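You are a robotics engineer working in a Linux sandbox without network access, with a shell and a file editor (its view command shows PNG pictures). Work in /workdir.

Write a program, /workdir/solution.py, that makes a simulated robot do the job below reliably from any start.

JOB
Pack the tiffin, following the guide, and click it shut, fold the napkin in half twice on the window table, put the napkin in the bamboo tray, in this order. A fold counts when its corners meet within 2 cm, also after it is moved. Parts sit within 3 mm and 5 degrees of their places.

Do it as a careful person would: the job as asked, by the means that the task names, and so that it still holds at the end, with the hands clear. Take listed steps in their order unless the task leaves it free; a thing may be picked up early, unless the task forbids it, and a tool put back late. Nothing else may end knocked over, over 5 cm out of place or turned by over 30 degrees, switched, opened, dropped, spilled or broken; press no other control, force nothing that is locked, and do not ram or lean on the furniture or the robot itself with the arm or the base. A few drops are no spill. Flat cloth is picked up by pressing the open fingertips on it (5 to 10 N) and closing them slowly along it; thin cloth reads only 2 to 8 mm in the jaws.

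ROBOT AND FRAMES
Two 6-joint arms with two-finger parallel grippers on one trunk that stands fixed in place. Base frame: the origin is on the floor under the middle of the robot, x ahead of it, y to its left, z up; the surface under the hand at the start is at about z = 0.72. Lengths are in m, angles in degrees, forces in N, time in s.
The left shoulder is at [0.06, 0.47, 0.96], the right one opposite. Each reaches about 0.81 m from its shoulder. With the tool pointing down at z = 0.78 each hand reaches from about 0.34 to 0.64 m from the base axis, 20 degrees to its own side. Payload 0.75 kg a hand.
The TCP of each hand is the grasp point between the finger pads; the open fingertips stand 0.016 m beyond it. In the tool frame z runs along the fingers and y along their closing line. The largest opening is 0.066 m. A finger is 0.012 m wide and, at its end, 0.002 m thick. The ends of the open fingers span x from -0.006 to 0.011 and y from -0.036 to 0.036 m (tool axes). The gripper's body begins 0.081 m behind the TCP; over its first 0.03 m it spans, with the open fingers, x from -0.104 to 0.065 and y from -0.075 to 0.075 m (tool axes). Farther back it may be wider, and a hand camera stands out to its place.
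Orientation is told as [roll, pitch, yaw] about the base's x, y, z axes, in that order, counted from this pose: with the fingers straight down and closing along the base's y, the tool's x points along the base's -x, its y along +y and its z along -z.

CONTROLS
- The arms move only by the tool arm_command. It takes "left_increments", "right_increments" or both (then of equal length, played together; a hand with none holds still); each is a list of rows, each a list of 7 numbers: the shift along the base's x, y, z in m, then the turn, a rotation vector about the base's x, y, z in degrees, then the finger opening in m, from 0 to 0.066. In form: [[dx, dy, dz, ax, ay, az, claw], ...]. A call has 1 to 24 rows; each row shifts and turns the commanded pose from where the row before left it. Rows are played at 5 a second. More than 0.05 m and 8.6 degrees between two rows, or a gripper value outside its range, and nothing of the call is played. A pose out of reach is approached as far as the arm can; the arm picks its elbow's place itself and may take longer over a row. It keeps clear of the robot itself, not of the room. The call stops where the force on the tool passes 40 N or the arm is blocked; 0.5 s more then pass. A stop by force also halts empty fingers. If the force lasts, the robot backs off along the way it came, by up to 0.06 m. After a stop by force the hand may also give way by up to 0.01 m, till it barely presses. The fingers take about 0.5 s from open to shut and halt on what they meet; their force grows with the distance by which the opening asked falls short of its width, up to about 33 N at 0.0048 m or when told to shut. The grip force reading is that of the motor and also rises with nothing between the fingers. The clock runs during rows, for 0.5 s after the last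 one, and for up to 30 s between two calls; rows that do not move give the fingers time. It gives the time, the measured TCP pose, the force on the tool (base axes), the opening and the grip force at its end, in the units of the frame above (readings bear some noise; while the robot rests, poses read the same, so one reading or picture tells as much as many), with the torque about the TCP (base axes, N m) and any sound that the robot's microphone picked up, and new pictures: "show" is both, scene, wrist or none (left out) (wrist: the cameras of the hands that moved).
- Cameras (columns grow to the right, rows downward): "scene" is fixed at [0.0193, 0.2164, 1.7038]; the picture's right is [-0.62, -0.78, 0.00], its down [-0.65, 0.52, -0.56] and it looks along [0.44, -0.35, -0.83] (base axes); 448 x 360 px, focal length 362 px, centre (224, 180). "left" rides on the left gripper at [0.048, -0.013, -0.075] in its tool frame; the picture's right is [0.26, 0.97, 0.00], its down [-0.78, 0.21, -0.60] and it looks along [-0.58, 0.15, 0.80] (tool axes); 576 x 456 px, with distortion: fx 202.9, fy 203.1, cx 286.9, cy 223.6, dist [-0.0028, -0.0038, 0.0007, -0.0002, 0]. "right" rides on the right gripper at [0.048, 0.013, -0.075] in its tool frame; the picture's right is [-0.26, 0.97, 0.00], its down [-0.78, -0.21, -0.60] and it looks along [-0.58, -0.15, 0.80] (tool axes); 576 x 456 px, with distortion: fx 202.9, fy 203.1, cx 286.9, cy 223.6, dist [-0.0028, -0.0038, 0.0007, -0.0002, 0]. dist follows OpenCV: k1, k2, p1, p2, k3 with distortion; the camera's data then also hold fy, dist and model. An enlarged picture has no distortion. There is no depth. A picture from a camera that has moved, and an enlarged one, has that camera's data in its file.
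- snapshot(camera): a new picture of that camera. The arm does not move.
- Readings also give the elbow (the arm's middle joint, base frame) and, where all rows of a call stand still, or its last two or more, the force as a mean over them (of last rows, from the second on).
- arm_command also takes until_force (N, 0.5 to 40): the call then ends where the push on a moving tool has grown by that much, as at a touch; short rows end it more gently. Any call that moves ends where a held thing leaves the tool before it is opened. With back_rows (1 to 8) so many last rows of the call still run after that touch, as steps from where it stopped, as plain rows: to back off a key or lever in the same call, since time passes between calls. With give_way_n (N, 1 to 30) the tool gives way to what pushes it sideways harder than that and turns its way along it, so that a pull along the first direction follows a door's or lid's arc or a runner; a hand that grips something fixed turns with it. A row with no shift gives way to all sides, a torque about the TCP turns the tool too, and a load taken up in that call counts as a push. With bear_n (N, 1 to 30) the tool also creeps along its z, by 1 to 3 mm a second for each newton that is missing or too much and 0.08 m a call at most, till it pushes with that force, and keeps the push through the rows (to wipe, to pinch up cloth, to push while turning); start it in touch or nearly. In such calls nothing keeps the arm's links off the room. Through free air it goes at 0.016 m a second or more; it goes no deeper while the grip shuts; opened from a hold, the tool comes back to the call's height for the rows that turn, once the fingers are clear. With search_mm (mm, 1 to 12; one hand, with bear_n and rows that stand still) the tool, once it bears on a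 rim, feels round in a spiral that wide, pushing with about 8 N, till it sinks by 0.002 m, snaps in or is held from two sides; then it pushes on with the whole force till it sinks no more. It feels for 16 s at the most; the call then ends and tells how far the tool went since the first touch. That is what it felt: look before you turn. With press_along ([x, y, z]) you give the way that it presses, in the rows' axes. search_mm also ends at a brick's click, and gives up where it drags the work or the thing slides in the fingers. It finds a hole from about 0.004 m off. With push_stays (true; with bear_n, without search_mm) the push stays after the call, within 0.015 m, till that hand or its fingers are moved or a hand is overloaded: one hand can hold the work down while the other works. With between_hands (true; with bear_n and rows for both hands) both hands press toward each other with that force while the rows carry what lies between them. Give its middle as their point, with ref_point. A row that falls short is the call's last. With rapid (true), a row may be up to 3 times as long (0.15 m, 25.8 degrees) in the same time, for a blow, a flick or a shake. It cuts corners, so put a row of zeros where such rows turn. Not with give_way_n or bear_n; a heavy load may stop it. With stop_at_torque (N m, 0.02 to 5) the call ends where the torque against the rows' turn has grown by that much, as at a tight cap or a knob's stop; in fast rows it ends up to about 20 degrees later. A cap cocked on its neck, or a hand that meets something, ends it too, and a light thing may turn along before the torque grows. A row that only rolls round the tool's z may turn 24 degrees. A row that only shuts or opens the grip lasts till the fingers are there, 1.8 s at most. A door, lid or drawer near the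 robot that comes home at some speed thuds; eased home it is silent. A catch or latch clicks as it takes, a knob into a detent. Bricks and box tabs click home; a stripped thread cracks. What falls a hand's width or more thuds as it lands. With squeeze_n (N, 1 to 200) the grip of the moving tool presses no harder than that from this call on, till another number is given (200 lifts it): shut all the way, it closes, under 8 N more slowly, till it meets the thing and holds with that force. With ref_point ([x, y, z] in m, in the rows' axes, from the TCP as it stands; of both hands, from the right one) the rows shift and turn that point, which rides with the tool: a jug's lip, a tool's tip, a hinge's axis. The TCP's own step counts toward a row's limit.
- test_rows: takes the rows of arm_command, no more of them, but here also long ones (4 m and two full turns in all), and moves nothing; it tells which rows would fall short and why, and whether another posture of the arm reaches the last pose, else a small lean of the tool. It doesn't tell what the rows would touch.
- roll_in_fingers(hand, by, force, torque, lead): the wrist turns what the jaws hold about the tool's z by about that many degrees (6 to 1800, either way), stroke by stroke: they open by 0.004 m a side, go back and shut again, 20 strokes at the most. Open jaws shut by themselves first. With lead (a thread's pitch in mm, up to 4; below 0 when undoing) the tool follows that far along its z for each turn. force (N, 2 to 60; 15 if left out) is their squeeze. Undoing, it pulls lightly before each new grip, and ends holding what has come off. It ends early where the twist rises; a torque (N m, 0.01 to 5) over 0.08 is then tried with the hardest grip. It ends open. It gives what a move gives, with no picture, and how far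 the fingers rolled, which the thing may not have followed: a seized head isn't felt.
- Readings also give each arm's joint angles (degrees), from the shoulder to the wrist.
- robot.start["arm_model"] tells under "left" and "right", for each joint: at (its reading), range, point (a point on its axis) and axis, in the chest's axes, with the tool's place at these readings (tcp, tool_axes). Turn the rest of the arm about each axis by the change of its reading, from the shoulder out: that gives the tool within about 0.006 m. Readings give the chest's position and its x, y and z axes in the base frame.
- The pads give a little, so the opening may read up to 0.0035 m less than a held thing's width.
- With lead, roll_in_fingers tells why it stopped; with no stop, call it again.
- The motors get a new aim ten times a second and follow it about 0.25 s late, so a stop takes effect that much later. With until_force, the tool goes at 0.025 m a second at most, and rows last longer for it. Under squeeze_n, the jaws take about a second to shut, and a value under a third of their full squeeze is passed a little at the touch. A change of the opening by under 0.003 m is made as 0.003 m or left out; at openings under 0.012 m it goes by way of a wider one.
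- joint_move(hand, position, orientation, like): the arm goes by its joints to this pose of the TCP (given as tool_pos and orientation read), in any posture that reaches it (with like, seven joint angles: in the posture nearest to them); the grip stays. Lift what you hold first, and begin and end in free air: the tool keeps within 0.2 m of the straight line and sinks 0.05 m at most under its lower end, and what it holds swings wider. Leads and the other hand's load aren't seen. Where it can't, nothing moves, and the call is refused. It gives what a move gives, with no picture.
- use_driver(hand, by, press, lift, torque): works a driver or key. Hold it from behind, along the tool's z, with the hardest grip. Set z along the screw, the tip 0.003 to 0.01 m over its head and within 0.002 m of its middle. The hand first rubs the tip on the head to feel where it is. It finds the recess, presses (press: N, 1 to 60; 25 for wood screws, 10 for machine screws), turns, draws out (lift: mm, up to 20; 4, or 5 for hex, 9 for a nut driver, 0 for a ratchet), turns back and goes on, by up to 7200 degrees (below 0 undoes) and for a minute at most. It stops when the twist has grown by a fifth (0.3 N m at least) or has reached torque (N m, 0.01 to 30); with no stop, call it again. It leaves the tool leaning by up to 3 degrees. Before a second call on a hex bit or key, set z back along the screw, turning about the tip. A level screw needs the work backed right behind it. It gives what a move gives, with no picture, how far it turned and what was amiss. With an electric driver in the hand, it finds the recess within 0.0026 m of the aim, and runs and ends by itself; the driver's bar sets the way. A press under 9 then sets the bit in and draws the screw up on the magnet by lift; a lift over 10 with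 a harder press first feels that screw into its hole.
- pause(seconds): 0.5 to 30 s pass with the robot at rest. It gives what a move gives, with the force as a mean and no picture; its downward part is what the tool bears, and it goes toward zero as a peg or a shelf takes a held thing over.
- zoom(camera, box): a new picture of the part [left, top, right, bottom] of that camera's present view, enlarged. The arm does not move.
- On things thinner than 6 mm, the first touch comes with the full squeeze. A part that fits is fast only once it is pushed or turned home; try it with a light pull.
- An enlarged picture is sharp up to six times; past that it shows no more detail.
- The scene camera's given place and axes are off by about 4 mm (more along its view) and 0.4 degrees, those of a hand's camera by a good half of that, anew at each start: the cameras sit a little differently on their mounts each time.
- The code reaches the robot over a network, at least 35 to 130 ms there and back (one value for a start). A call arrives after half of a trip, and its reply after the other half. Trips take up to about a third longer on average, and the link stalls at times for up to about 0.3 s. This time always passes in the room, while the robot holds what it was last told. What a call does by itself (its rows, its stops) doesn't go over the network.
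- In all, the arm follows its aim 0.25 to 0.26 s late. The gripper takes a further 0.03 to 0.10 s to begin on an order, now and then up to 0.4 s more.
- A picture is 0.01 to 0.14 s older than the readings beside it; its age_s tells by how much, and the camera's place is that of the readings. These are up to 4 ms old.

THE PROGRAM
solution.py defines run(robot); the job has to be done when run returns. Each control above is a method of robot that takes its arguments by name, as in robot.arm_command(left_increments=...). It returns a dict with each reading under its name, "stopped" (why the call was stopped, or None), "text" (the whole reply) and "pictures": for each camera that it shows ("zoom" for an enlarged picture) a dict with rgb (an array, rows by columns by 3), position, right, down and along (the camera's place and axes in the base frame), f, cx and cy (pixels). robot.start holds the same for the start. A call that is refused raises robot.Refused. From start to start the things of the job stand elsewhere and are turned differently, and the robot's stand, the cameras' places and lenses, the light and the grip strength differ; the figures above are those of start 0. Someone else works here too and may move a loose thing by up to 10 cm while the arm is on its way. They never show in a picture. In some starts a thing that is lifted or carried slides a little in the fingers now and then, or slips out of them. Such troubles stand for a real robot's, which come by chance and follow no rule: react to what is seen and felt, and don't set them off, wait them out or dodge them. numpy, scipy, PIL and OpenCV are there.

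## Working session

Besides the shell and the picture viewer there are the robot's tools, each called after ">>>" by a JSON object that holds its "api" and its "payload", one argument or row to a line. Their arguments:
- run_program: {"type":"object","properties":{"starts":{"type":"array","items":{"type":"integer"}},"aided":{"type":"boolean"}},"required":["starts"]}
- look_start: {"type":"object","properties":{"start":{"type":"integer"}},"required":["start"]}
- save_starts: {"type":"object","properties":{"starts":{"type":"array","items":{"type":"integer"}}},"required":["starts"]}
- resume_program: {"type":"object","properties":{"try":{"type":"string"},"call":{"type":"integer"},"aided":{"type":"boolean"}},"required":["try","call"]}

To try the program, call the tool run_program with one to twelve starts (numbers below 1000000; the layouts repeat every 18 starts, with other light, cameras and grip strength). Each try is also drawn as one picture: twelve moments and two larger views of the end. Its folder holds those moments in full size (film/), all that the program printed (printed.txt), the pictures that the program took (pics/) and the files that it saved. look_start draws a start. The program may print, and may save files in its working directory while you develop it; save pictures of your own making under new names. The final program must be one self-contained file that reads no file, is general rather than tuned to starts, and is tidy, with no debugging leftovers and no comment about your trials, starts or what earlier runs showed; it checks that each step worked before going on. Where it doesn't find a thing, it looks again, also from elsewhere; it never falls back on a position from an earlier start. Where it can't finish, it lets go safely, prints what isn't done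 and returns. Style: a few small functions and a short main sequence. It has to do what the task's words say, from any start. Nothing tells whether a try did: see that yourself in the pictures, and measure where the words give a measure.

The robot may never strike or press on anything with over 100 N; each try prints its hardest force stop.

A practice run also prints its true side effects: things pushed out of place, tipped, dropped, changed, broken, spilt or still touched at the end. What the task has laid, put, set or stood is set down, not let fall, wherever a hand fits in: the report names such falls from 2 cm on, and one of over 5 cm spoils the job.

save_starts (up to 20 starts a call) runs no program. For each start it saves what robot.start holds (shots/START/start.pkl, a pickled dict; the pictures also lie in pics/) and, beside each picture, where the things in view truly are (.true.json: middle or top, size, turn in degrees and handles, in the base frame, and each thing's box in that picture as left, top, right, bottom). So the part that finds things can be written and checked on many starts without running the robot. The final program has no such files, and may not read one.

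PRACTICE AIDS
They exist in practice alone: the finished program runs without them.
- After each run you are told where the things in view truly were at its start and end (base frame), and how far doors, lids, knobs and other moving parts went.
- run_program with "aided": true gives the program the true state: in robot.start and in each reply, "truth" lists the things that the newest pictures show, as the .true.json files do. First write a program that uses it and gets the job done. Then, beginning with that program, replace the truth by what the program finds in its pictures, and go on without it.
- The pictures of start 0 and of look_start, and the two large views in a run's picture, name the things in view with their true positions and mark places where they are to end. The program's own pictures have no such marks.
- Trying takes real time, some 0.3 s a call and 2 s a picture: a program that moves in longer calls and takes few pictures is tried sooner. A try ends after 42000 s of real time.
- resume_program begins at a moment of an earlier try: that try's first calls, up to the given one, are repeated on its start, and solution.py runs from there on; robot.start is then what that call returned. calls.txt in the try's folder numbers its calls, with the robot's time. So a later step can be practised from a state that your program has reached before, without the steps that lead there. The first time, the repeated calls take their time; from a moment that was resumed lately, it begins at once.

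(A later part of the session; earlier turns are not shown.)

>>> {"api": "run_program", "payload": {
  "starts": [237,238,239,240,241,242,244,245,246,247]
}}

```text
start 237: the program ran to its end; ended at 1019 s after 819 calls; force stops 0; side effects: none; picture: runs/194_start237/film.png
truly, at the start (base frame, m): yellow rice tin middle [0.53, -0.465, 0.752], turned -90.0 degrees; roti roll middle [0.294, -0.465, 0.739], turned 0.0 degrees; roti roll middle [0.354, -0.465, 0.739], turned 0.0 degrees; roti roll middle [0.426, -0.442, 0.739], turned 148.0 degrees; laddoo sweet middle [0.501, -0.255, 0.747], turned -90.0 degrees; laddoo sweet middle [0.501, -0.33, 0.747], turned -90.0 degrees; laddoo sweet middle [0.593, -0.206, 0.747], turned 36.0 degrees; laddoo sweet middle [0.569, -0.33, 0.747], turned -90.0 degrees; red tiffin tin middle [0.335, -0.602, 0.752], turned -90.0 degrees; green tiffin tin middle [0.42, -0.728, 0.755], turned -90.0 degrees; tiffin lid middle [0.52, -0.615, 0.744], turned -90.0 degrees; napkin middle [0.433, 0.092, 0.72], its own corners [[0.309, 0.237, 0.721], [0.288, -0.022, 0.721], [0.55, -0.046, 0.721], [0.571, 0.213, 0.722]], 100% lying open; window table top [0.605, -0.45, 0.72], turned -90.0 degrees; tray top [0.367, -0.265, 0.733], turned -88.0 degrees; bamboo tray middle [0.367, -0.265, 0.739], turned -88.0 degrees; blue board middle [0.435, -0.49, 0.724], turned -90.0 degrees
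truly, at the end (base frame, m): yellow rice tin middle [0.53, -0.463, 0.752], turned -88.0 degrees; red tiffin tin middle [0.53, -0.463, 0.792], turned -88.0 degrees; green tiffin tin middle [0.53, -0.463, 0.835], turned -86.0 degrees; tiffin lid middle [0.53, -0.463, 0.871], turned -90.0 degrees; napkin middle [0.357, -0.249, 0.737], its own corners [[0.289, -0.198, 0.734], [0.295, -0.186, 0.734], [0.297, -0.186, 0.735], [0.299, -0.188, 0.737]], 27% lying open; window table top [0.605, -0.45, 0.72], turned -90.0 degrees; tray top [0.367, -0.265, 0.733], turned -88.0 degrees; bamboo tray middle [0.367, -0.265, 0.739], turned -88.0 degrees; blue board middle [0.435, -0.49, 0.724], turned -90.0 degrees
laddoo: stopped in row 4 (right hand): the held thing left the tool; the commanded pose is now the measured one; trying again
laddoo: stopped in row 5 (right hand): the held thing left the tool; the commanded pose is now the measured one; trying again

start 238: the program ran to its end; ended at 867 s after 670 calls; force stops 0; side effects: none; picture: runs/194_start238/film.png
truly, at the start (base frame, m): yellow rice tin middle [0.528, -0.429, 0.752], turned -90.0 degrees; roti roll middle [0.309, -0.409, 0.739], turned 97.0 degrees; roti roll middle [0.431, -0.532, 0.739], turned -172.0 degrees; roti roll middle [0.412, -0.43, 0.739], turned 0.0 degrees; laddoo sweet middle [0.498, -0.219, 0.747], turned -90.0 degrees; laddoo sweet middle [0.498, -0.294, 0.747], turned -90.0 degrees; laddoo sweet middle [0.593, -0.217, 0.747], turned 163.0 degrees; laddoo sweet middle [0.593, -0.297, 0.747], turned -177.0 degrees; red tiffin tin middle [0.333, -0.567, 0.752], turned -90.0 degrees; green tiffin tin middle [0.419, -0.693, 0.755], turned -90.0 degrees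; tiffin lid middle [0.518, -0.579, 0.744], turned -90.0 degrees; napkin middle [0.361, 0.124, 0.72], its own corners [[0.215, 0.247, 0.721], [0.236, -0.013, 0.721], [0.498, 0.005, 0.721], [0.477, 0.264, 0.722]], 100% lying open; window table top [0.605, -0.45, 0.72], turned -90.0 degrees; tray top [0.364, -0.257, 0.733], turned -90.0 degrees; bamboo tray middle [0.364, -0.257, 0.739], turned -90.0 degrees; blue board middle [0.433, -0.455, 0.724], turned -90.0 degrees
truly, at the end (base frame, m): yellow rice tin middle [0.533, -0.431, 0.752], turned -91.0 degrees; red tiffin tin middle [0.533, -0.431, 0.792], turned -90.0 degrees; green tiffin tin middle [0.533, -0.431, 0.835], turned -85.0 degrees; tiffin lid middle [0.533, -0.431, 0.871], turned -90.0 degrees; napkin middle [0.371, -0.254, 0.739], its own corners [[0.309, -0.196, 0.738], [0.315, -0.193, 0.734], [0.314, -0.192, 0.735], [0.314, -0.188, 0.737]], 26% lying open; window table top [0.605, -0.45, 0.72], turned -90.0 degrees; tray top [0.364, -0.257, 0.733], turned -90.0 degrees; bamboo tray middle [0.364, -0.257, 0.739], turned -90.0 degrees; blue board middle [0.433, -0.455, 0.724], turned -90.0 degrees

start 239: the program ran to its end; ended at 934 s after 750 calls; force stops 0; side effects: none; picture: runs/194_start239/film.png
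truly, at the start (base frame, m): yellow rice tin middle [0.549, -0.444, 0.752], turned -105.0 degrees; roti roll middle [0.294, -0.465, 0.739], turned 0.0 degrees; roti roll middle [0.353, -0.445, 0.739], turned -95.0 degrees; roti roll middle [0.414, -0.465, 0.739], turned 0.0 degrees; laddoo sweet middle [0.514, -0.217, 0.747], turned 164.0 degrees; laddoo sweet middle [0.501, -0.33, 0.747], turned -90.0 degrees; laddoo sweet middle [0.569, -0.255, 0.747], turned -90.0 degrees; laddoo sweet middle [0.599, -0.312, 0.747], turned -76.0 degrees; red tiffin tin middle [0.335, -0.602, 0.752], turned -90.0 degrees; green tiffin tin middle [0.42, -0.728, 0.755], turned -90.0 degrees; tiffin lid middle [0.52, -0.615, 0.744], turned -90.0 degrees; napkin middle [0.371, 0.098, 0.72], its own corners [[0.254, 0.249, 0.721], [0.221, -0.009, 0.721], [0.481, -0.046, 0.721], [0.514, 0.212, 0.722]], 100% lying open; tray top [0.367, -0.292, 0.733], turned -90.0 degrees; bamboo tray middle [0.367, -0.292, 0.739], turned -90.0 degrees; blue board middle [0.435, -0.49, 0.724], turned -90.0 degrees
truly, at the end (base frame, m): yellow rice tin middle [0.551, -0.444, 0.752], turned -105.0 degrees; red tiffin tin middle [0.551, -0.444, 0.792], turned -91.0 degrees; green tiffin tin middle [0.551, -0.444, 0.835], turned -90.0 degrees; tiffin lid middle [0.551, -0.444, 0.871], turned -90.0 degrees; napkin middle [0.375, -0.288, 0.739], its own corners [[0.313, -0.228, 0.735], [0.319, -0.224, 0.734], [0.317, -0.224, 0.735], [0.322, -0.219, 0.736]], 27% lying open; tray top [0.367, -0.292, 0.733], turned -90.0 degrees; bamboo tray middle [0.367, -0.292, 0.739], turned -90.0 degrees; blue board middle [0.435, -0.49, 0.724], turned -90.0 degrees
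laddoo: the laddoo is not in the fingers; trying again

start 240: the program ran to its end; ended at 829 s after 630 calls; force stops 0; side effects: none; picture: runs/194_start240/film.png
truly, at the start (base frame, m): yellow rice tin middle [0.53, -0.465, 0.752], turned -90.0 degrees; roti roll middle [0.302, -0.484, 0.739], turned -146.0 degrees; roti roll middle [0.354, -0.465, 0.739], turned 0.0 degrees; roti roll middle [0.414, -0.465, 0.739], turned 0.0 degrees; laddoo sweet middle [0.501, -0.255, 0.747], turned -90.0 degrees; laddoo sweet middle [0.501, -0.33, 0.747], turned -90.0 degrees; laddoo sweet middle [0.569, -0.255, 0.747], turned -90.0 degrees; laddoo sweet middle [0.569, -0.33, 0.747], turned -90.0 degrees; red tiffin tin middle [0.335, -0.602, 0.752], turned -90.0 degrees; green tiffin tin middle [0.42, -0.728, 0.755], turned -90.0 degrees; tiffin lid middle [0.52, -0.615, 0.744], turned -90.0 degrees; napkin middle [0.429, 0.079, 0.72], its own corners [[0.319, 0.235, 0.721], [0.274, -0.021, 0.721], [0.532, -0.07, 0.721], [0.577, 0.186, 0.722]], 100% lying open; tray top [0.367, -0.292, 0.733], turned -90.0 degrees; bamboo tray middle [0.367, -0.292, 0.739], turned -90.0 degrees; blue board middle [0.435, -0.49, 0.724], turned -90.0 degrees
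truly, at the end (base frame, m): yellow rice tin middle [0.532, -0.465, 0.752], turned -90.0 degrees; red tiffin tin middle [0.532, -0.465, 0.792], turned -90.0 degrees; green tiffin tin middle [0.532, -0.465, 0.835], turned -88.0 degrees; tiffin lid middle [0.532, -0.465, 0.871], turned -90.0 degrees; napkin middle [0.367, -0.295, 0.739], its own corners [[0.314, -0.227, 0.736], [0.316, -0.228, 0.734], [0.316, -0.227, 0.735], [0.322, -0.223, 0.738]], 26% lying open; tray top [0.367, -0.292, 0.733], turned -90.0 degrees; bamboo tray middle [0.367, -0.292, 0.739], turned -90.0 degrees; blue board middle [0.435, -0.49, 0.724], turned -90.0 degrees

start 241: the program ran to its end; ended at 900 s after 640 calls; force stops 0; side effects: none; picture: runs/194_start241/film.png
truly, at the start (base frame, m): yellow rice tin middle [0.525, -0.463, 0.752], turned -90.0 degrees; roti roll middle [0.289, -0.462, 0.739], turned 0.0 degrees; roti roll middle [0.339, -0.478, 0.739], turned -157.0 degrees; roti roll middle [0.409, -0.462, 0.739], turned 0.0 degrees; laddoo sweet middle [0.497, -0.253, 0.747], turned -90.0 degrees; laddoo sweet middle [0.497, -0.328, 0.747], turned -90.0 degrees; laddoo sweet middle [0.565, -0.253, 0.747], turned -90.0 degrees; laddoo sweet middle [0.565, -0.328, 0.747], turned -90.0 degrees; red tiffin tin middle [0.329, -0.599, 0.752], turned -90.0 degrees; green tiffin tin middle [0.414, -0.725, 0.755], turned -90.0 degrees; tiffin lid middle [0.514, -0.613, 0.744], turned -90.0 degrees; napkin middle [0.403, 0.103, 0.72], its own corners [[0.305, 0.267, 0.721], [0.24, 0.015, 0.721], [0.494, -0.054, 0.721], [0.559, 0.198, 0.722]], 100% lying open; tray top [0.363, -0.289, 0.733], turned -90.0 degrees; bamboo tray middle [0.363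, -0.289, 0.739], turned -90.0 degrees; blue board middle [0.43, -0.488, 0.724], turned -90.0 degrees
truly, at the end (base frame, m): yellow rice tin middle [0.529, -0.46, 0.752], turned -90.0 degrees; red tiffin tin middle [0.529, -0.46, 0.792], turned -89.0 degrees; green tiffin tin middle [0.529, -0.46, 0.835], turned -88.0 degrees; tiffin lid middle [0.529, -0.46, 0.871], turned -90.0 degrees; napkin middle [0.361, -0.287, 0.739], its own corners [[0.308, -0.22, 0.741], [0.308, -0.221, 0.734], [0.311, -0.22, 0.734], [0.312, -0.216, 0.738]], 26% lying open; tray top [0.363, -0.289, 0.733], turned -90.0 degrees; bamboo tray middle [0.363, -0.289, 0.739], turned -90.0 degrees; blue board middle [0.43, -0.488, 0.724], turned -90.0 degrees

start 242: the program ran to its end; ended at 1118 s after 878 calls; force stops 0; side effects: none; picture: runs/194_start242/film.png
truly, at the start (base frame, m): yellow rice tin middle [0.53, -0.465, 0.752], turned -90.0 degrees; roti roll middle [0.286, -0.484, 0.739], turned 3.0 degrees; roti roll middle [0.354, -0.465, 0.739], turned 0.0 degrees; roti roll middle [0.414, -0.465, 0.739], turned 0.0 degrees; laddoo sweet middle [0.456, -0.22, 0.747], turned -20.0 degrees; laddoo sweet middle [0.501, -0.33, 0.747], turned -90.0 degrees; laddoo sweet middle [0.566, -0.212, 0.747], turned 37.0 degrees; laddoo sweet middle [0.534, -0.274, 0.747], turned 172.0 degrees; red tiffin tin middle [0.335, -0.602, 0.752], turned -90.0 degrees; green tiffin tin middle [0.42, -0.728, 0.755], turned -90.0 degrees; tiffin lid middle [0.52, -0.615, 0.744], turned -90.0 degrees; napkin middle [0.399, 0.097, 0.72], its own corners [[0.26, 0.229, 0.721], [0.266, -0.031, 0.721], [0.529, -0.029, 0.721], [0.523, 0.231, 0.722]], 100% lying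 open; window table top [0.605, -0.45, 0.72], turned -90.0 degrees; tray top [0.314, -0.304, 0.733], turned -88.0 degrees; bamboo tray middle [0.314, -0.304, 0.739], turned -88.0 degrees; blue board middle [0.435, -0.49, 0.724], turned -90.0 degrees
truly, at the end (base frame, m): yellow rice tin middle [0.521, -0.484, 0.752], turned -86.0 degrees; red tiffin tin middle [0.521, -0.484, 0.792], turned -82.0 degrees; green tiffin tin middle [0.521, -0.484, 0.835], turned -83.0 degrees; tiffin lid middle [0.521, -0.484, 0.871], turned -90.0 degrees; napkin middle [0.313, -0.295, 0.738], its own corners [[0.254, -0.236, 0.736], [0.253, -0.233, 0.734], [0.253, -0.234, 0.734], [0.258, -0.23, 0.736]], 26% lying open; window table top [0.605, -0.45, 0.72], turned -90.0 degrees; tray top [0.314, -0.304, 0.733], turned -88.0 degrees; bamboo tray middle [0.314, -0.304, 0.739], turned -88.0 degrees; blue board middle [0.435, -0.49, 0.724], turned -90.0 degrees

start 244: the program ran to its end; ended at 875 s after 668 calls; force stops 0; side effects: none; picture: runs/194_start244/film.png
truly, at the start (base frame, m): yellow rice tin middle [0.535, -0.452, 0.752], turned -88.0 degrees; roti roll middle [0.299, -0.459, 0.739], turned 2.0 degrees; roti roll middle [0.359, -0.457, 0.739], turned 2.0 degrees; roti roll middle [0.406, -0.439, 0.739], turned 9.0 degrees; laddoo sweet middle [0.5, -0.243, 0.747], turned -88.0 degrees; laddoo sweet middle [0.512, -0.302, 0.747], turned 120.0 degrees; laddoo sweet middle [0.584, -0.214, 0.747], turned -130.0 degrees; laddoo sweet middle [0.574, -0.297, 0.747], turned 79.0 degrees; red tiffin tin middle [0.343, -0.595, 0.752], turned -88.0 degrees; green tiffin tin middle [0.432, -0.718, 0.755], turned -88.0 degrees; tiffin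 lid middle [0.529, -0.603, 0.744], turned -88.0 degrees; napkin middle [0.437, 0.136, 0.72], its own corners [[0.295, 0.264, 0.721], [0.307, 0.004, 0.721], [0.57, 0.013, 0.721], [0.558, 0.272, 0.722]], 100% lying open; tray top [0.367, -0.284, 0.733], turned -88.0 degrees; bamboo tray middle [0.367, -0.284, 0.739], turned -88.0 degrees; blue board middle [0.44, -0.48, 0.724], turned -88.0 degrees
truly, at the end (base frame, m): yellow rice tin middle [0.536, -0.453, 0.752], turned -89.0 degrees; red tiffin tin middle [0.536, -0.453, 0.792], turned -90.0 degrees; green tiffin tin middle [0.536, -0.453, 0.835], turned -87.0 degrees; tiffin lid middle [0.536, -0.453, 0.871], turned -88.0 degrees; napkin middle [0.373, -0.283, 0.739], its own corners [[0.31, -0.225, 0.737], [0.321, -0.219, 0.734], [0.316, -0.217, 0.734], [0.316, -0.217, 0.736]], 27% lying open; tray top [0.368, -0.284, 0.733], turned -88.0 degrees; bamboo tray middle [0.368, -0.284, 0.739], turned -88.0 degrees; blue board middle [0.441, -0.48, 0.724], turned -88.0 degrees

start 245: the program ran to its end; ended at 862 s after 649 calls; force stops 0; side effects: none; picture: runs/194_start245/film.png
truly, at the start (base frame, m): yellow rice tin middle [0.526, -0.452, 0.752], turned -93.0 degrees; roti roll middle [0.298, -0.412, 0.739], turned 3.0 degrees; roti roll middle [0.35, -0.441, 0.739], turned -3.0 degrees; roti roll middle [0.411, -0.469, 0.739], turned -149.0 degrees; laddoo sweet middle [0.513, -0.22, 0.747], turned 91.0 degrees; laddoo sweet middle [0.508, -0.284, 0.747], turned -31.0 degrees; laddoo sweet middle [0.577, -0.244, 0.747], turned -93.0 degrees; laddoo sweet middle [0.572, -0.319, 0.747], turned -93.0 degrees; red tiffin tin middle [0.323, -0.577, 0.752], turned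 -93.0 degrees; green tiffin tin middle [0.4, -0.708, 0.755], turned -93.0 degrees; tiffin lid middle [0.507, -0.601, 0.744], turned -93.0 degrees; napkin middle [0.433, 0.131, 0.72], its own corners [[0.308, 0.275, 0.721], [0.289, 0.016, 0.721], [0.551, -0.007, 0.721], [0.57, 0.253, 0.722]], 100% lying open; window table top [0.605, -0.45, 0.72], turned -90.0 degrees; tray top [0.373, -0.269, 0.733], turned -93.0 degrees; bamboo tray middle [0.373, -0.269, 0.739], turned -93.0 degrees; blue board middle [0.429, -0.471, 0.724], turned -93.0 degrees
truly, at the end (base frame, m): yellow rice tin middle [0.528, -0.451, 0.752], turned -94.0 degrees; red tiffin tin middle [0.528, -0.451, 0.792], turned -94.0 degrees; green tiffin tin middle [0.528, -0.451, 0.835], turned -95.0 degrees; tiffin lid middle [0.528, -0.451, 0.871], turned -93.0 degrees; napkin middle [0.378, -0.264, 0.737], its own corners [[0.319, -0.202, 0.735], [0.322, -0.198, 0.734], [0.323, -0.197, 0.734], [0.326, -0.197, 0.736]], 27% lying open; window table top [0.605, -0.45, 0.72], turned -90.0 degrees; tray top [0.373, -0.269, 0.733], turned -93.0 degrees; bamboo tray middle [0.373, -0.269, 0.739], turned -93.0 degrees; blue board middle [0.429, -0.471, 0.724], turned -93.0 degrees

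start 246: the program ran to its end; ended at 1034 s after 771 calls; force stops 0; side effects: none; picture: runs/194_start246/film.png
truly, at the start (base frame, m): yellow rice tin middle [0.53, -0.465, 0.752], turned -90.0 degrees; roti roll middle [0.294, -0.465, 0.739], turned 0.0 degrees; roti roll middle [0.354, -0.465, 0.739], turned 0.0 degrees; roti roll middle [0.414, -0.465, 0.739], turned 0.0 degrees; laddoo sweet middle [0.501, -0.255, 0.747], turned -90.0 degrees; laddoo sweet middle [0.501, -0.33, 0.747], turned -90.0 degrees; laddoo sweet middle [0.558, -0.212, 0.747], turned 65.0 degrees; laddoo sweet middle [0.587, -0.304, 0.747], turned -101.0 degrees; red tiffin tin middle [0.335, -0.602, 0.752], turned -90.0 degrees; green tiffin tin middle [0.42, -0.728, 0.755], turned -90.0 degrees; tiffin lid middle [0.52, -0.615, 0.744], turned -90.0 degrees; napkin middle [0.392, 0.161, 0.72], its own corners [[0.261, 0.299, 0.721], [0.253, 0.039, 0.721], [0.516, 0.028, 0.721], [0.524, 0.287, 0.722]], 100% lying open; tray top [0.367, -0.292, 0.733], turned -90.0 degrees; bamboo tray middle [0.367, -0.292, 0.739], turned -90.0 degrees; blue board middle [0.435, -0.49, 0.724], turned -90.0 degrees
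truly, at the end (base frame, m): yellow rice tin middle [0.536, -0.477, 0.752], turned -89.0 degrees; red tiffin tin middle [0.536, -0.477, 0.792], turned -88.0 degrees; green tiffin tin middle [0.536, -0.477, 0.835], turned -87.0 degrees; tiffin lid middle [0.536, -0.477, 0.871], turned -90.0 degrees; napkin middle [0.366, -0.293, 0.737], its own corners [[0.288, -0.256, 0.735], [0.295, -0.24, 0.734], [0.294, -0.245, 0.735], [0.295, -0.247, 0.737]], 27% lying open; tray top [0.367, -0.292, 0.733], turned -90.0 degrees; bamboo tray middle [0.367, -0.292, 0.739], turned -90.0 degrees; blue board middle [0.435, -0.49, 0.724], turned -90.0 degrees

start 247: the program ran to its end; ended at 925 s after 709 calls; force stops 0; side effects: none; picture: runs/194_start247/film.png
truly, at the start (base frame, m): yellow rice tin middle [0.53, -0.465, 0.752], turned -90.0 degrees; roti roll middle [0.294, -0.465, 0.739], turned 0.0 degrees; roti roll middle [0.354, -0.465, 0.739], turned 0.0 degrees; roti roll middle [0.398, -0.461, 0.739], turned -180.0 degrees; laddoo sweet middle [0.577, -0.2, 0.747], turned -72.0 degrees; laddoo sweet middle [0.501, -0.33, 0.747], turned -90.0 degrees; laddoo sweet middle [0.569, -0.255, 0.747], turned -90.0 degrees; laddoo sweet middle [0.566, -0.317, 0.747], turned 123.0 degrees; red tiffin tin middle [0.335, -0.602, 0.752], turned -90.0 degrees; green tiffin tin middle [0.42, -0.728, 0.755], turned -90.0 degrees; tiffin lid middle [0.52, -0.615, 0.744], turned -90.0 degrees; napkin middle [0.478, 0.126, 0.72], its own corners [[0.337, 0.256, 0.721], [0.347, -0.004, 0.721], [0.609, 0.002, 0.721], [0.6, 0.262, 0.722]], 100% lying open; window table top [0.605, -0.45, 0.72], turned -90.0 degrees; tray top [0.367, -0.292, 0.733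], turned -90.0 degrees; blue board middle [0.435, -0.49, 0.724], turned -90.0 degrees; bamboo tray middle [0.367, -0.292, 0.739], turned -90.0 degrees
truly, at the end (base frame, m): yellow rice tin middle [0.526, -0.465, 0.752], turned -89.0 degrees; red tiffin tin middle [0.526, -0.465, 0.792], turned -90.0 degrees; green tiffin tin middle [0.526, -0.465, 0.835], turned -86.0 degrees; tiffin lid middle [0.526, -0.465, 0.871], turned -90.0 degrees; napkin middle [0.368, -0.294, 0.737], its own corners [[0.311, -0.233, 0.736], [0.309, -0.231, 0.734], [0.308, -0.231, 0.735], [0.318, -0.229, 0.736]], 26% lying open; tray top [0.367, -0.292, 0.733], turned -90.0 degrees; bamboo tray middle [0.367, -0.292, 0.739], turned -90.0 degrees; blue board middle [0.435, -0.49, 0.724], turned -90.0 degrees
```

```bash
cd /workdir; ./build.sh && OMP_NUM_THREADS=1 python3 food.py 194; ./final.sh; cmp solution.py old/final_193.py
```

```text
237 [-2,23]y0 [-1,-24]y0 [-2,-1]y2? | [22,-20] [-20,18] [18,20] [-17,-19]
238 [1,23]y0 [0,-25]y0 [0,1]y-1 | [19,-20] [-20,18] [18,18] [-19,-20]
239 [1,23]y0 [0,-25]y0 [-1,0]y0? | [18,-20] [-19,20] [20,19] [-20,-19]
240 [-1,23]y0 [-1,-24]y-1 [0,-1]y2? | [20,-20] [-20,20] [19,19] [-19,-19]
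241 [1,24]y0 [-1,-23]y0 [0,1]y0? | [20,-20] [-19,19] [19,18] [-19,-20]
242 [0,23]y0 [0,-24]y0 [0,-1]y0? | [18,-20] [-20,20] [18,18] [-18,-17]
244 [-1,23]y0 [-1,-25]y0 [0,1]y0? | [18,-19] [-19,18] [21,18] [-18,-19]
245 [0,23]y0 [0,-24]y0 [0,-1]y0? | [19,-19] [-19,19] [19,18] [-20,-19]
246 [1,23]y0 [1,-24]y0 [0,4]y2 | [18,-20] [-19,19] [19,20] [-18,-19]
247 [2,23]y0 [0,-24]y-1 [0,0]y0? | [20,-19] [-20,19] [18,19] [-18,-20]
0
1865 solution.py
135:138: deeper hem-stack scoop jams. -> HANDOVER: turn +69 (open side to +y), reuse overhang/pinch_corner, hang, R face-pinches hem stack ~50mm from corner, drags over -y rim toward +y, lean .7 (old/70_napkin_J.py = before)
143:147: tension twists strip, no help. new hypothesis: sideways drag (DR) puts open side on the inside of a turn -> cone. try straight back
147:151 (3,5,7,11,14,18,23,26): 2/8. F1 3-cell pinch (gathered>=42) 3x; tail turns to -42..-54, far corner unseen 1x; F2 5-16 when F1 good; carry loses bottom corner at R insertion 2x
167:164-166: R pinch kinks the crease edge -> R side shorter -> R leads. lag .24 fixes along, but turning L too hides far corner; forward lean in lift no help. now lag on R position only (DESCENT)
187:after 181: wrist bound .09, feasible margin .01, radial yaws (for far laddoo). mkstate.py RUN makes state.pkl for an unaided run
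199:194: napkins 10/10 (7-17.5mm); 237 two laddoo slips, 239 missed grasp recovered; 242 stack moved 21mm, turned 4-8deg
```

View /workdir/a.png

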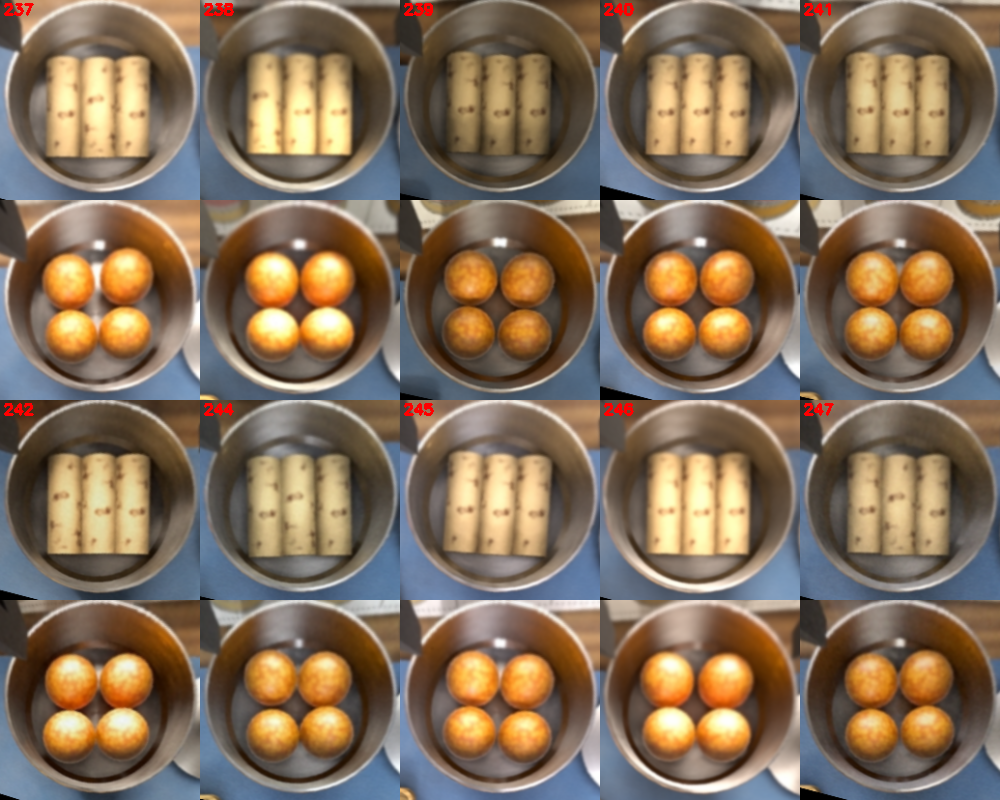

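```bash
cd /workdir && cat src/60_tiffin.py
```

```text
# ---------------------------------------------------------------- handling

# wall: how far from its middle a thing is pinched; level: the fingertips' height over its origin;
# widths: what the jaws read on it; squeeze: the force to hold it with; lean: the best lean of the hand;
# tilt: how far the hand may differ from that if the thing is to stand level at its goal;
# play: how far it may sit from where it was taken, in tool axes (three shifts and three turns).
Grip = namedtuple("Grip", "wall level openings widths squeeze lean tilt play")
TIN_GRIP = Grip(0.0545, -0.024, (0.024, 0.014), (0.001, 0.008), 200, 0, 1, (0.01, 0.002, 0.002, 0.02, 0.02, 0.02))
GRIPS = {
    "red tin": TIN_GRIP, "green tin": TIN_GRIP,
    "lid": Grip(0, 0.009, (0.045,), (0.014, 0.030), 200, 0, 1, (0.01, 0.001, 0.002, 0.01, 0.03, 0.01)),
    "roti": Grip(0, -0.001, (0.038, 0.030), (0.014, 0.027), 8, 0, 0.25, (0.01, 0.001, 0.0003, 0.002, 0.005, 0.01)),
    "laddoo": Grip(0, -0.002, (0.054, 0.043), (0.028, 0.040), 8, 0.26, 0.15, (0.01, 0.0005, 0.002, 0.01, 0.01, 0.01)),
}


def hand_points(opening):
    """Points on the fingers, the gripper's body and the cameras in tool axes, and the room that each needs."""
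    fingers = [(0.004 + x * (0.006 + 0.3 * up), side * (opening / 2 + y * (0.002 + 0.3 * up)), 0.016 - up)
               for up in np.arange(0, 0.08, 0.006) for x in (-1, 0, 1) for y in (0, 1) for side in (-1, 1)]
    body = [(x, y, z) for x in np.linspace(-0.104, 0.065, 9) for y in np.linspace(-0.075, 0.075, 7) for z in (-0.081, -0.11)]
    body += [(x, y, z) for x, z in ((0.065, -0.07), (0.035, -0.06), (-0.16, -0.13)) for y in (-0.02, 0.01, 0.04)]
    return np.array(fingers + body), np.r_[np.zeros(len(fingers)), np.full(len(body), 0.005)]


def room(bench, thing, pose, opening):
    """The least gap between the hand at a pose and all but this thing."""
    points, needs = hand_points(opening)
    points = pose[0] + points @ pose[1].T
    gaps = [other.distance(points) for other in bench.things if other is not thing and gap(other.pos, pose[0]) < 0.3]
    local, own = [(p - at(bench.board, TABLE_Z)) @ turn(bench.board[2] * UP) for p in (points, thing.pos)]
    foot = max(0.195, own[0] + 0.03)                                  # the guide leans back behind the board
    gaps += [0.87 * (foot + 0.55 * local[:, 2] - local[:, 0]), local[:, 2]]
    return (np.min(gaps, 0) - needs).min()


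def away(rot):
    """The way by which a hand comes and goes: along its fingers, but steeper if they lean far."""
    return unit(UP - rot[2, 1] * rot[:, 1] - rot[:, 2])


def feasible(bench, thing, pose, opening):
    """Whether the hand can come to a pose, touching nothing but with the very fingertips."""
    way = [(pose[0] + back * away(pose[1]), pose[1]) for back in (0, 0.02, 0.05, 0.09)]
    return (all(room(bench, thing, step, opening) > least for step, least in zip(way, (-0.004, 0, 0, 0)))
            and all(bench.arm.posture(*step, 0.01) is not None for step in way))


def inner_pose(food, point, yaw, tin, roll=0.07):
    """The hand's orientation at a point in a tin: it leans clear of the wall, with a roti only by `roll`."""
    outward, share = bearing(point - tin.pos), min(1.0, gap(point, tin.pos) / 0.022)
    if food.kind == "roti":
        return hand_pose(wrap(yaw, np.pi), roll * share, outward)
    return hand_pose(outward, GRIPS[food.kind].lean * share, outward)


def inner_grasp(bench, food, tin):
    """The pose and opening to pinch a piece in a tin, with the fingers farthest from the wall and the other pieces."""
    opening, outward = GRIPS[food.kind].openings[-1], bearing(food.pos - tin.pos)
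    if food.kind == "roti":
        return *tip_pose(food.pos, inner_pose(food, food.pos, food.yaw, tin, 0.2)), opening

    def clearance(pose):
        points = pose[0] + hand_points(opening)[0] @ pose[1].T
        wall = RIM_LINE - max(gap(point, tin.pos) for point in points if point[2] < tin.pos[2] + 0.004)
        return min([wall] + [np.linalg.norm(points - other.pos, axis=1).min() - LADDOO_RADIUS for other in bench.contents(tin) if other is not food])

    poses = [tip_pose(food.pos + 0.002 * heading(yaw) + 0.001 * UP, hand_pose(yaw, lean, outward))
             for yaw in outward + np.linspace(-0.4, 0.4, 17) for lean in np.linspace(0.02, 0.34, 5)]
    return *max(poses, key=clearance), opening


def plan_grasp(bench, thing, goal=None):
    """The best pose and opening to take a thing, or None; with a goal, such that it can be set down level there."""
    arm, grip, plans = bench.arm, GRIPS[thing.kind], []
    for tin in bench.things:
        if tin.kind.endswith("tin") and thing in bench.contents(tin):
            return inner_grasp(bench, thing, tin)
    yaws = thing.yaw + np.arange(2) * np.pi if thing.kind == "roti" else bearing(thing.pos - arm.shoulder) + np.arange(20) * np.pi / 10
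    for yaw, wall, lean in product(yaws, {grip.wall, -grip.wall}, np.arange(0, 0.95, 0.1)):
        tip = thing.pos + wall * heading(yaw + np.pi / 2) + grip.level * UP
        for side in (0,) if not lean else np.arange(4) * np.pi / 2 if thing.small and lean < 0.45 else (0, np.pi):
            pose, tilt = tip_pose(tip, hand_pose(yaw, lean, yaw + side)), gap(lean * heading(side), (grip.lean, 0))
            twist = abs(wrap(yaw - bearing(tip - arm.shoulder))) + 0.5 * abs(wrap(yaw - bearing(-arm.rot[:, 0])))
            plans += [(min(room(bench, thing, pose, opening), 0.006) + 0.15 * opening - 0.012 * tilt - 0.0006 * twist, pose, opening)
                      for opening in grip.openings if goal is None or tilt < grip.tilt]
    for _, (pos, rot), opening in sorted(plans, key=lambda plan: -plan[0]):
        arrives = goal is None or thing.small or arm.posture(pos + goal - thing.pos + 0.03 * UP, rot, 0.06) is not None
        if arrives and feasible(bench, thing, (pos, rot), opening):
            return pos, rot, opening
    return None


def travel(bench, pos, rot):
    """Go up, across above everything, and down to a pose."""
    arm, height = bench.arm, max(thing.pos[2] + thing.shape.top for thing in bench.things) + 0.055
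    if gap(arm.pos, pos) > 0.04 or np.linalg.norm(turn_between(arm.rot, rot)) > 0.3:
        if arm.tip[2] < height - 0.015:
            arm.move(*arm.reaching(at(arm.tip, height), arm.rot))
        arm.move(*arm.reaching(at(pos + rot @ TIP, max(height, (pos + rot @ TIP)[2])), rot))
    arm.move(*arm.nearest(pos, rot), within=0.002)


def look_down(bench, point, height, turned=0.0):
    """A view from the hand's camera, set right above a point."""
    arm, yaw = bench.arm, bearing(point - bench.arm.shoulder) + turned
    spot = arm.shoulder + limited(at(point + 0.005 * heading(yaw) - arm.shoulder, 0), 0.62)
    arm.opening = OPEN
    travel(bench, *arm.reaching(at(spot, height), hand_pose(yaw)))
    return look(arm)


def recover(bench, thing):
    """Look for a thing from above: round where it was, and then all over the board."""
    height = max(other.pos[2] + other.shape.top for other in bench.things) + 0.1
    views = [look_down(bench, thing.pos, height, turned) for turned in (0, 1.2)]
    sighting = bench.seek(thing, views, 0.2)
    if not sighting:
        sighting = bench.seek(thing, views + survey_board(bench.arm, bench.board), 0.5)
    if not sighting:
        raise Trouble(f"the {thing.kind} is not to be found")
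    bench.update(thing, sighting)


def inspect(bench, tin, newest=None):
    """Look straight down on a tin and see where it stands; given the piece last laid in it, also where all of them lie."""
    view = look_down(bench, tin.pos, tin.pos[2] + 0.055)
    for thing in [tin] + (bench.contents(tin) if newest else []):
        if not bench.confirm(thing, view) and thing in (tin, newest):
            recover(bench, thing)
    tin.fit_rim(view)
    DEBUG("inspect", (tin, *bench.contents(tin)))


class Hold:
    """A thing in the fingers, and where it sits in them."""

    def __init__(self, arm, thing):
        self.arm, self.thing, self.grip = arm, thing, GRIPS[thing.kind]
        self.pos, self.rot = (thing.pos - arm.pos) @ arm.rot, arm.rot.T @ thing.rot
        self.pos[1], self.upright = np.sign(self.pos[1]) * self.grip.wall, arm.rot

    def firm(self):
        return self.grip.widths[0] < self.arm.width < self.grip.widths[1]

    def check(self):
        if not self.firm():
            raise Mishap(f"the {self.thing.kind} is not in the fingers")

    def measure(self):
        """Look where it sits now; give the view, with the thing blotted out."""
        self.check()
        view = look(self.arm)
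        seen = Thing(self.thing.kind, view.from_tool(self.pos))
        seen.rot = view.tool @ self.rot
        if seen.fit([view], np.array(self.grip.play), view.tool).support > 0.2:
            self.pos[::2] = ((seen.pos - view.tcp) @ view.tool)[::2]          # across, the jaws hold it in place
        DEBUG("held", self, seen)
        view.hide(np.vstack([seen.points(), seen.points() - (not seen.small) * seen.shape.height * UP]), 4)
        return view

    def pose(self, goal, rot):
        """The hand's pose, turned so, that brings the thing's foot to where it stands at goal."""
        return goal - rot @ self.pos + limited(self.thing.shape.height * at(rot @ self.rot @ UP, 0), 0.003), rot


def take(bench, thing, pos, rot, opening, lift=0.04):
    """Go to a thing, see that it is still there, and lift it; tell whether it was."""
    arm, grip = bench.arm, GRIPS[thing.kind]
    arm.opening = opening
    for rise in (0.05, 0.0):
        planned, yaw = thing.pos, thing.yaw
        travel(bench, pos + (rise + thing.shape.top - grip.level + 0.012) * away(rot), rot)
        if not bench.confirm(thing, look(arm)):
            recover(bench, thing)
            return False
        spin = (thing.kind == "roti") * wrap(thing.yaw - yaw, np.pi)
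        if gap(thing.pos, planned) > 0.008 or abs(spin) > 0.15:
            return False
        pos, rot = thing.pos + turn(spin * UP) @ (pos - planned), turn(spin * UP) @ rot
    arm.move(pos + 0.012 * away(rot), rot, step=0.012, within=0.0015)
    arm.move(pos, rot, step=0.006, within=0.0012)
    arm.grip(0.0, squeeze_n=grip.squeeze)
    bench.hold = Hold(arm, thing)
    DEBUG("gripped", bench.hold, pos)
    arm.move(*arm.nearest(pos + lift * away(rot), rot), step=0.012)
    bench.hold.check()
    return True


def set_down(bench, goal, rot, clear, opening, drop=-0.002, shifts=()):
    """Lower the held thing from so far above its goal, by way of some shifts; open the fingers and draw them out."""
    arm, hold = bench.arm, bench.hold
    pos, rot = hold.pose(goal, rot)
    arm.move(pos + clear * UP, rot, step=0.012, within=0.001)
    DEBUG("over", hold, goal)
    arm.move(pos + max(drop, min(clear, 0.003)) * UP, rot, step=0.005, within=0.0008)
    if shifts:
        arm.follow([(pos + shift, rot) for shift in shifts])
    if drop < min(clear, 0.003):
        arm.move(pos + drop * UP, rot, step=0.003)
    hold.check()
    DEBUG("down", hold, pos)
    bench.hold, hold.thing.pos, hold.thing.rot = None, goal, turn(bearing(rot @ hold.rot[:, 0]) * UP)
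    arm.grip(opening, 3)
    DEBUG("open", hold, pos)
    rises = (0.003, 0.006, 0.01, 0.015, 0.022, 0.032, 0.045, 0.06)
    arm.follow([arm.nearest(pos + drop * UP + rise * away(rot), rot) for rise in rises])


def free_spots(bench, thing):
    """Places on the board in easy reach: first the near ones with room all round."""
    xs, ys = (np.linspace(-half, half, int(half / 0.01)) for half in BOARD_HALF - thing.shape.radius - 0.03)
    grid = on_board(bench.board, np.array([(x, y, BOARD_Z) for x in xs for y in ys]))
    spots = np.array([spot for spot in grid if 0.33 < gap(spot, bench.arm.shoulder) < (0.61 if thing.small else 0.53)])
    others = [other for other in bench.things if other is not thing and other not in bench.contents(thing)]
    roomy = np.minimum(np.min([other.distance(spots) for other in others], 0), thing.shape.radius + 0.07)
    return spots[np.argsort(0.05 * np.linalg.norm(spots - thing.pos, axis=1) - roomy)], others


def put_aside(bench):
    """Set the held thing down on a free part of the board, so that it stands level."""
    hold, shoulder = bench.hold, bench.arm.shoulder
    for spot, spin in product(free_spots(bench, hold.thing)[0], (0, 0.8, -0.8)):
        goal = spot + hold.thing.shape.height * UP
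        rot = turn(hold.thing.small * wrap(spin + bearing(goal - shoulder) - bearing(hold.thing.pos - shoulder)) * UP) @ hold.upright
        if feasible(bench, hold.thing, hold.pose(goal, rot), hold.grip.openings[0]):
            travel(bench, *hold.pose(goal + 0.03 * UP, rot))
            return set_down(bench, goal, rot, 0.012, hold.grip.openings[0])
    raise Trouble(f"there is no room to put down the {hold.thing.kind}")


def drag_stack(bench, tin, thing):
    """Pinch the top tin's rim and draw the stack away from a thing."""
    arm, (spots, others) = bench.arm, free_spots(bench, tin)
    for spot in spots:
        way = at(tin.pos, BOARD_Z) + np.linspace(0.1, 1, 10)[:, None] * at(spot - tin.pos, 0)
        if gap(spot, tin.pos) < 0.14 and gap(spot, thing.pos) > gap(tin.pos, thing.pos) + 0.03 and min(other.distance(way).min() for other in others) > TIN_RADIUS:
            break
    else:
        raise Trouble("there is no room to move the tiffin to")
    shift, arm.opening = at(spot - tin.pos, 0), 0.024
    pos, rot = tip_pose(tin.pos + 0.055 * unit(shift) - 0.012 * UP, hand_pose(wrap(bearing(shift) + np.pi / 2, np.pi)))
    travel(bench, pos + 0.025 * UP, rot)
    arm.move(pos, rot, step=0.008, within=0.002)
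    arm.grip(0.0, squeeze_n=200)
    arm.move(pos + shift, rot, step=0.005)
    arm.grip(0.024, 2)
    arm.move(arm.pos + 0.05 * UP, step=0.01)
    bench.update(tin, Thing(tin.kind, tin.pos + shift))
    inspect(bench, tin)


def fetch(bench, thing, goal, stack):
    """Get a thing into the fingers; where it is hard to get at, look again, and move it or the stack."""
    sure = False
    for _ in range(8):
        if bench.hold:
            return bench.hold
        if plan := plan_grasp(bench, thing, goal):
            take(bench, thing, *plan)
        elif not sure:
            recover(bench, thing)
        elif plan := plan_grasp(bench, thing):
            if take(bench, thing, *plan):
                put_aside(bench)
        elif stack.kind != "yellow tin" and gap(stack.pos, thing.pos) < 0.25:
            drag_stack(bench, stack, thing)
        else:
            break
        sure = not plan
    raise Mishap(f"the {thing.kind} cannot be taken")


def regain(bench):
    """After a mishap: go up, and if the held thing has got away, look for it."""
    arm, hold = bench.arm, bench.hold
    arm.grip(arm.opening, 2)
    below = arm.pos + arm.rot @ hold.pos if hold else None
    arm.move(*arm.reaching(arm.tip - 0.04 * arm.rot[:, 2], arm.rot))
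    if hold and not hold.firm():
        bench.hold, thing = None, hold.thing
        thing.pos = at(below, BOARD_Z + thing.shape.height)
        recover(bench, thing)


def persist(step, bench, thing, *where):
    """Repeat a step till it is seen to have worked."""
    for _ in range(14):
        try:
            if step(bench, thing, *where):
                return
        except Mishap as mishap:
            print(f"{thing.kind}: {mishap}; trying again")
            regain(bench)
    raise Trouble(f"the {thing.kind} is not in its place")


# ---------------------------------------------------------------- the tiffin

# Per piece: its place in the tin, in the board's axes, and how high over its middle the fingertips have to stay.
ROTI_SLOTS = [(0, 0.0232, -0.004), (0, -0.0232, -0.004), (0, 0, 0.011)]
LADDOO_SLOTS = [(0.0195 * x, 0.0195 * y, 0.002) for x, y in ((1, -1), (-1, 1), (1, 1), (-1, -1))]
LEEWAY = (0.002, 0.0025, 0.003, 0.012)         # how far off a piece is left lying, by how often it has been slid
# How a tin feels for its seat; the lid, which would tip and jam on a wide round, only gets a nudge.
# Both stir the food in the tin below, so over food they are kept for a second attempt.
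NUDGE = [*ring(0.0015, 0.002, 8), 0]
SPIRAL = [*NUDGE[:-1], *ring(0.003, 0, 10), 0]


def seat(tier, base):
    """Where a tin or the lid sits on the tin below it."""
    return base.pos + (tier.shape.height - NESTING) * UP


def press_home(bench, tier):
    """Press on the middle of a tin's floor, or on the lid's knob; tell whether it is heard to catch."""
    arm, outward = bench.arm, unit(at(tier.pos - bench.arm.shoulder, 0))
    level = tier.pos[2] + (tier.shape.top if tier.kind == "lid" else FLOOR - tier.shape.height)
    down = -UP - 0.25 * outward                 # the soft arm would slide outward under a push straight down
    arm.opening = 0.008
    pos, rot = arm.reaching(at(tier.pos, level), hand_pose(bearing(outward)))
    travel(bench, pos + 0.006 * UP, rot)
    for force in (8, 16, 23, 30):
        reply = play({arm: [[0] * 6 + [arm.opening]] * 7}, bear_n=force, press_along=list(unit(down)))
        DEBUG("press", force, pos)
        if "heard: snap" in reply["text"]:
            break
    for _ in range(6):
        if arm.pos[2] < pos[2] + 0.02:
            play({arm: [[*(-0.008 * down), 0, 0, 0, arm.opening]] * 4})
    return "heard: snap" in reply["text"]


def still_there(bench, tin):
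    """With a thing in the fingers, look whether a tin stands where it did."""
    sighting = Thing(tin.kind, tin.pos).fit([bench.hold.measure()], reach=0.004)
    DEBUG("confirm", tin, sighting)
    return sighting.support > 0.21 and gap(sighting.pos, tin.pos) < 0.006


def stack(bench, tier, base):
    """Set a tin or the lid on the top tin and press it home; one that lies askew there is taken off first."""
    askew = not bench.hold and gap(tier.pos, base.pos) < 0.05
    hold = fetch(bench, tier, seat(tier, base), base)
    rot = hand_pose(bearing(base.pos - bench.arm.shoulder))
    aside = rot @ ([0.02, -0.14, 0.06] if hold.pos[1] >= 0 else [0, 0.12, 0.06])     # from here the base is in sight
    travel(bench, *bench.arm.reaching(hold.pose(seat(tier, base) - aside, rot)[0] + rot @ TIP, rot))
    if askew or not still_there(bench, base):
        put_aside(bench)
        inspect(bench, base)
        return False
    bench.arm.move(*hold.pose(seat(tier, base) + 0.035 * UP, hold.upright))
    hold.measure()
    shifts = () if bench.contents(base) and not tier.tries else NUDGE if tier.kind == "lid" else SPIRAL
    tier.tries += 1
    set_down(bench, seat(tier, base), hold.upright, 0.012, hold.grip.openings[-1], shifts=shifts)
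    inspect(bench, tier)
    if gap(tier.pos, base.pos) > 0.02 or not press_home(bench, tier):
        return False
    bench.things = [thing for thing in bench.things if thing is tier or gap(thing.pos, tier.pos) > 0.05]
    return True


def place(bench, food, tin, slot, spread=1.0):
    """Where a piece belongs in a tin, or a little farther out."""
    return tin.pos + turn(bench.board[2] * UP) @ at(spread * np.array(slot), food.shape.height + FLOOR - tin.shape.height)


def pack(bench, food, tin, slot):
    """Lay a roti or a laddoo at its place in a tin."""
    hold = fetch(bench, food, tin.pos, tin)
    goal = place(bench, food, tin, slot, 1.025)
    rot = inner_pose(food, goal, bench.board[2], tin)
    travel(bench, *hold.pose(tin.pos + 0.055 * UP, rot))
    if not still_there(bench, tin):
        put_aside(bench)
        inspect(bench, tin)
        return False
    drop = np.clip(slot[2] + TIP[2] - hold.pos[2], 0, 0.015)
    set_down(bench, goal, rot, food.shape.height + food.shape.top, hold.grip.openings[-1], drop)
    inspect(bench, tin, food)
    return gap(food.pos, place(bench, food, tin, slot)) < LEEWAY[-1]


def arrange(bench, tin, slots):
    """Tell whether the pieces in a tin lie at their places; if not, slide the worst one there."""
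    shifts = {food: at(place(bench, food, tin, slot) - food.pos, 0) for food, slot in slots.items()}
    spins = {food: (food.kind == "roti") * wrap(bench.board[2] - food.yaw, np.pi) for food in slots}
    misses = {food: max(np.linalg.norm(shifts[food]), 0.04 * abs(spins[food])) for food in slots}
    astray = [food for food in slots if misses[food] > LEEWAY[min(food.tries, len(LEEWAY) - 1)]]
    if not astray:
        return True
    food = max(astray, key=misses.get)
    if misses[food] > LEEWAY[-1]:
        pack(bench, food, tin, slots[food])
        return False
    food.tries += 1
    if bench.hold or take(bench, food, *inner_grasp(bench, food, tin), lift=0):
        set_down(bench, food.pos + shifts[food], turn(spins[food] * UP) @ bench.hold.upright, 0, GRIPS[food.kind].openings[-1], 0)
    inspect(bench, tin, food)
    return False


def next_food(bench, kind, tin):
    """The nearest loose piece that is easy to take."""
    loose = sorted(set(bench.all(kind)) - set(bench.contents(tin)), key=lambda food: gap(food.pos, bench.arm.shoulder))
    return next((food for food in loose if plan_grasp(bench, food, tin.pos)), loose[0])


def pack_tiffin(bench):
    """Follow the guide: the red tin, three rotis, the green tin, four laddoos, the lid."""
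    (yellow,), (red,), (green,), (lid,) = map(bench.all, ("yellow tin", "red tin", "green tin", "lid"))
    inspect(bench, yellow)
    for tin, base, kind, slots in ((red, yellow, "roti", ROTI_SLOTS), (green, red, "laddoo", LADDOO_SLOTS)):
        persist(stack, bench, tin, base)
        inspect(bench, tin)
        packed = {}
        for slot in slots:
            packed[food := next_food(bench, kind, tin)] = slot
            persist(pack, bench, food, tin, slot)
            if any(slot[:2]):                                         # the middle roti leaves no room for a finger
                persist(arrange, bench, tin, packed)
    persist(stack, bench, lid, green)
```

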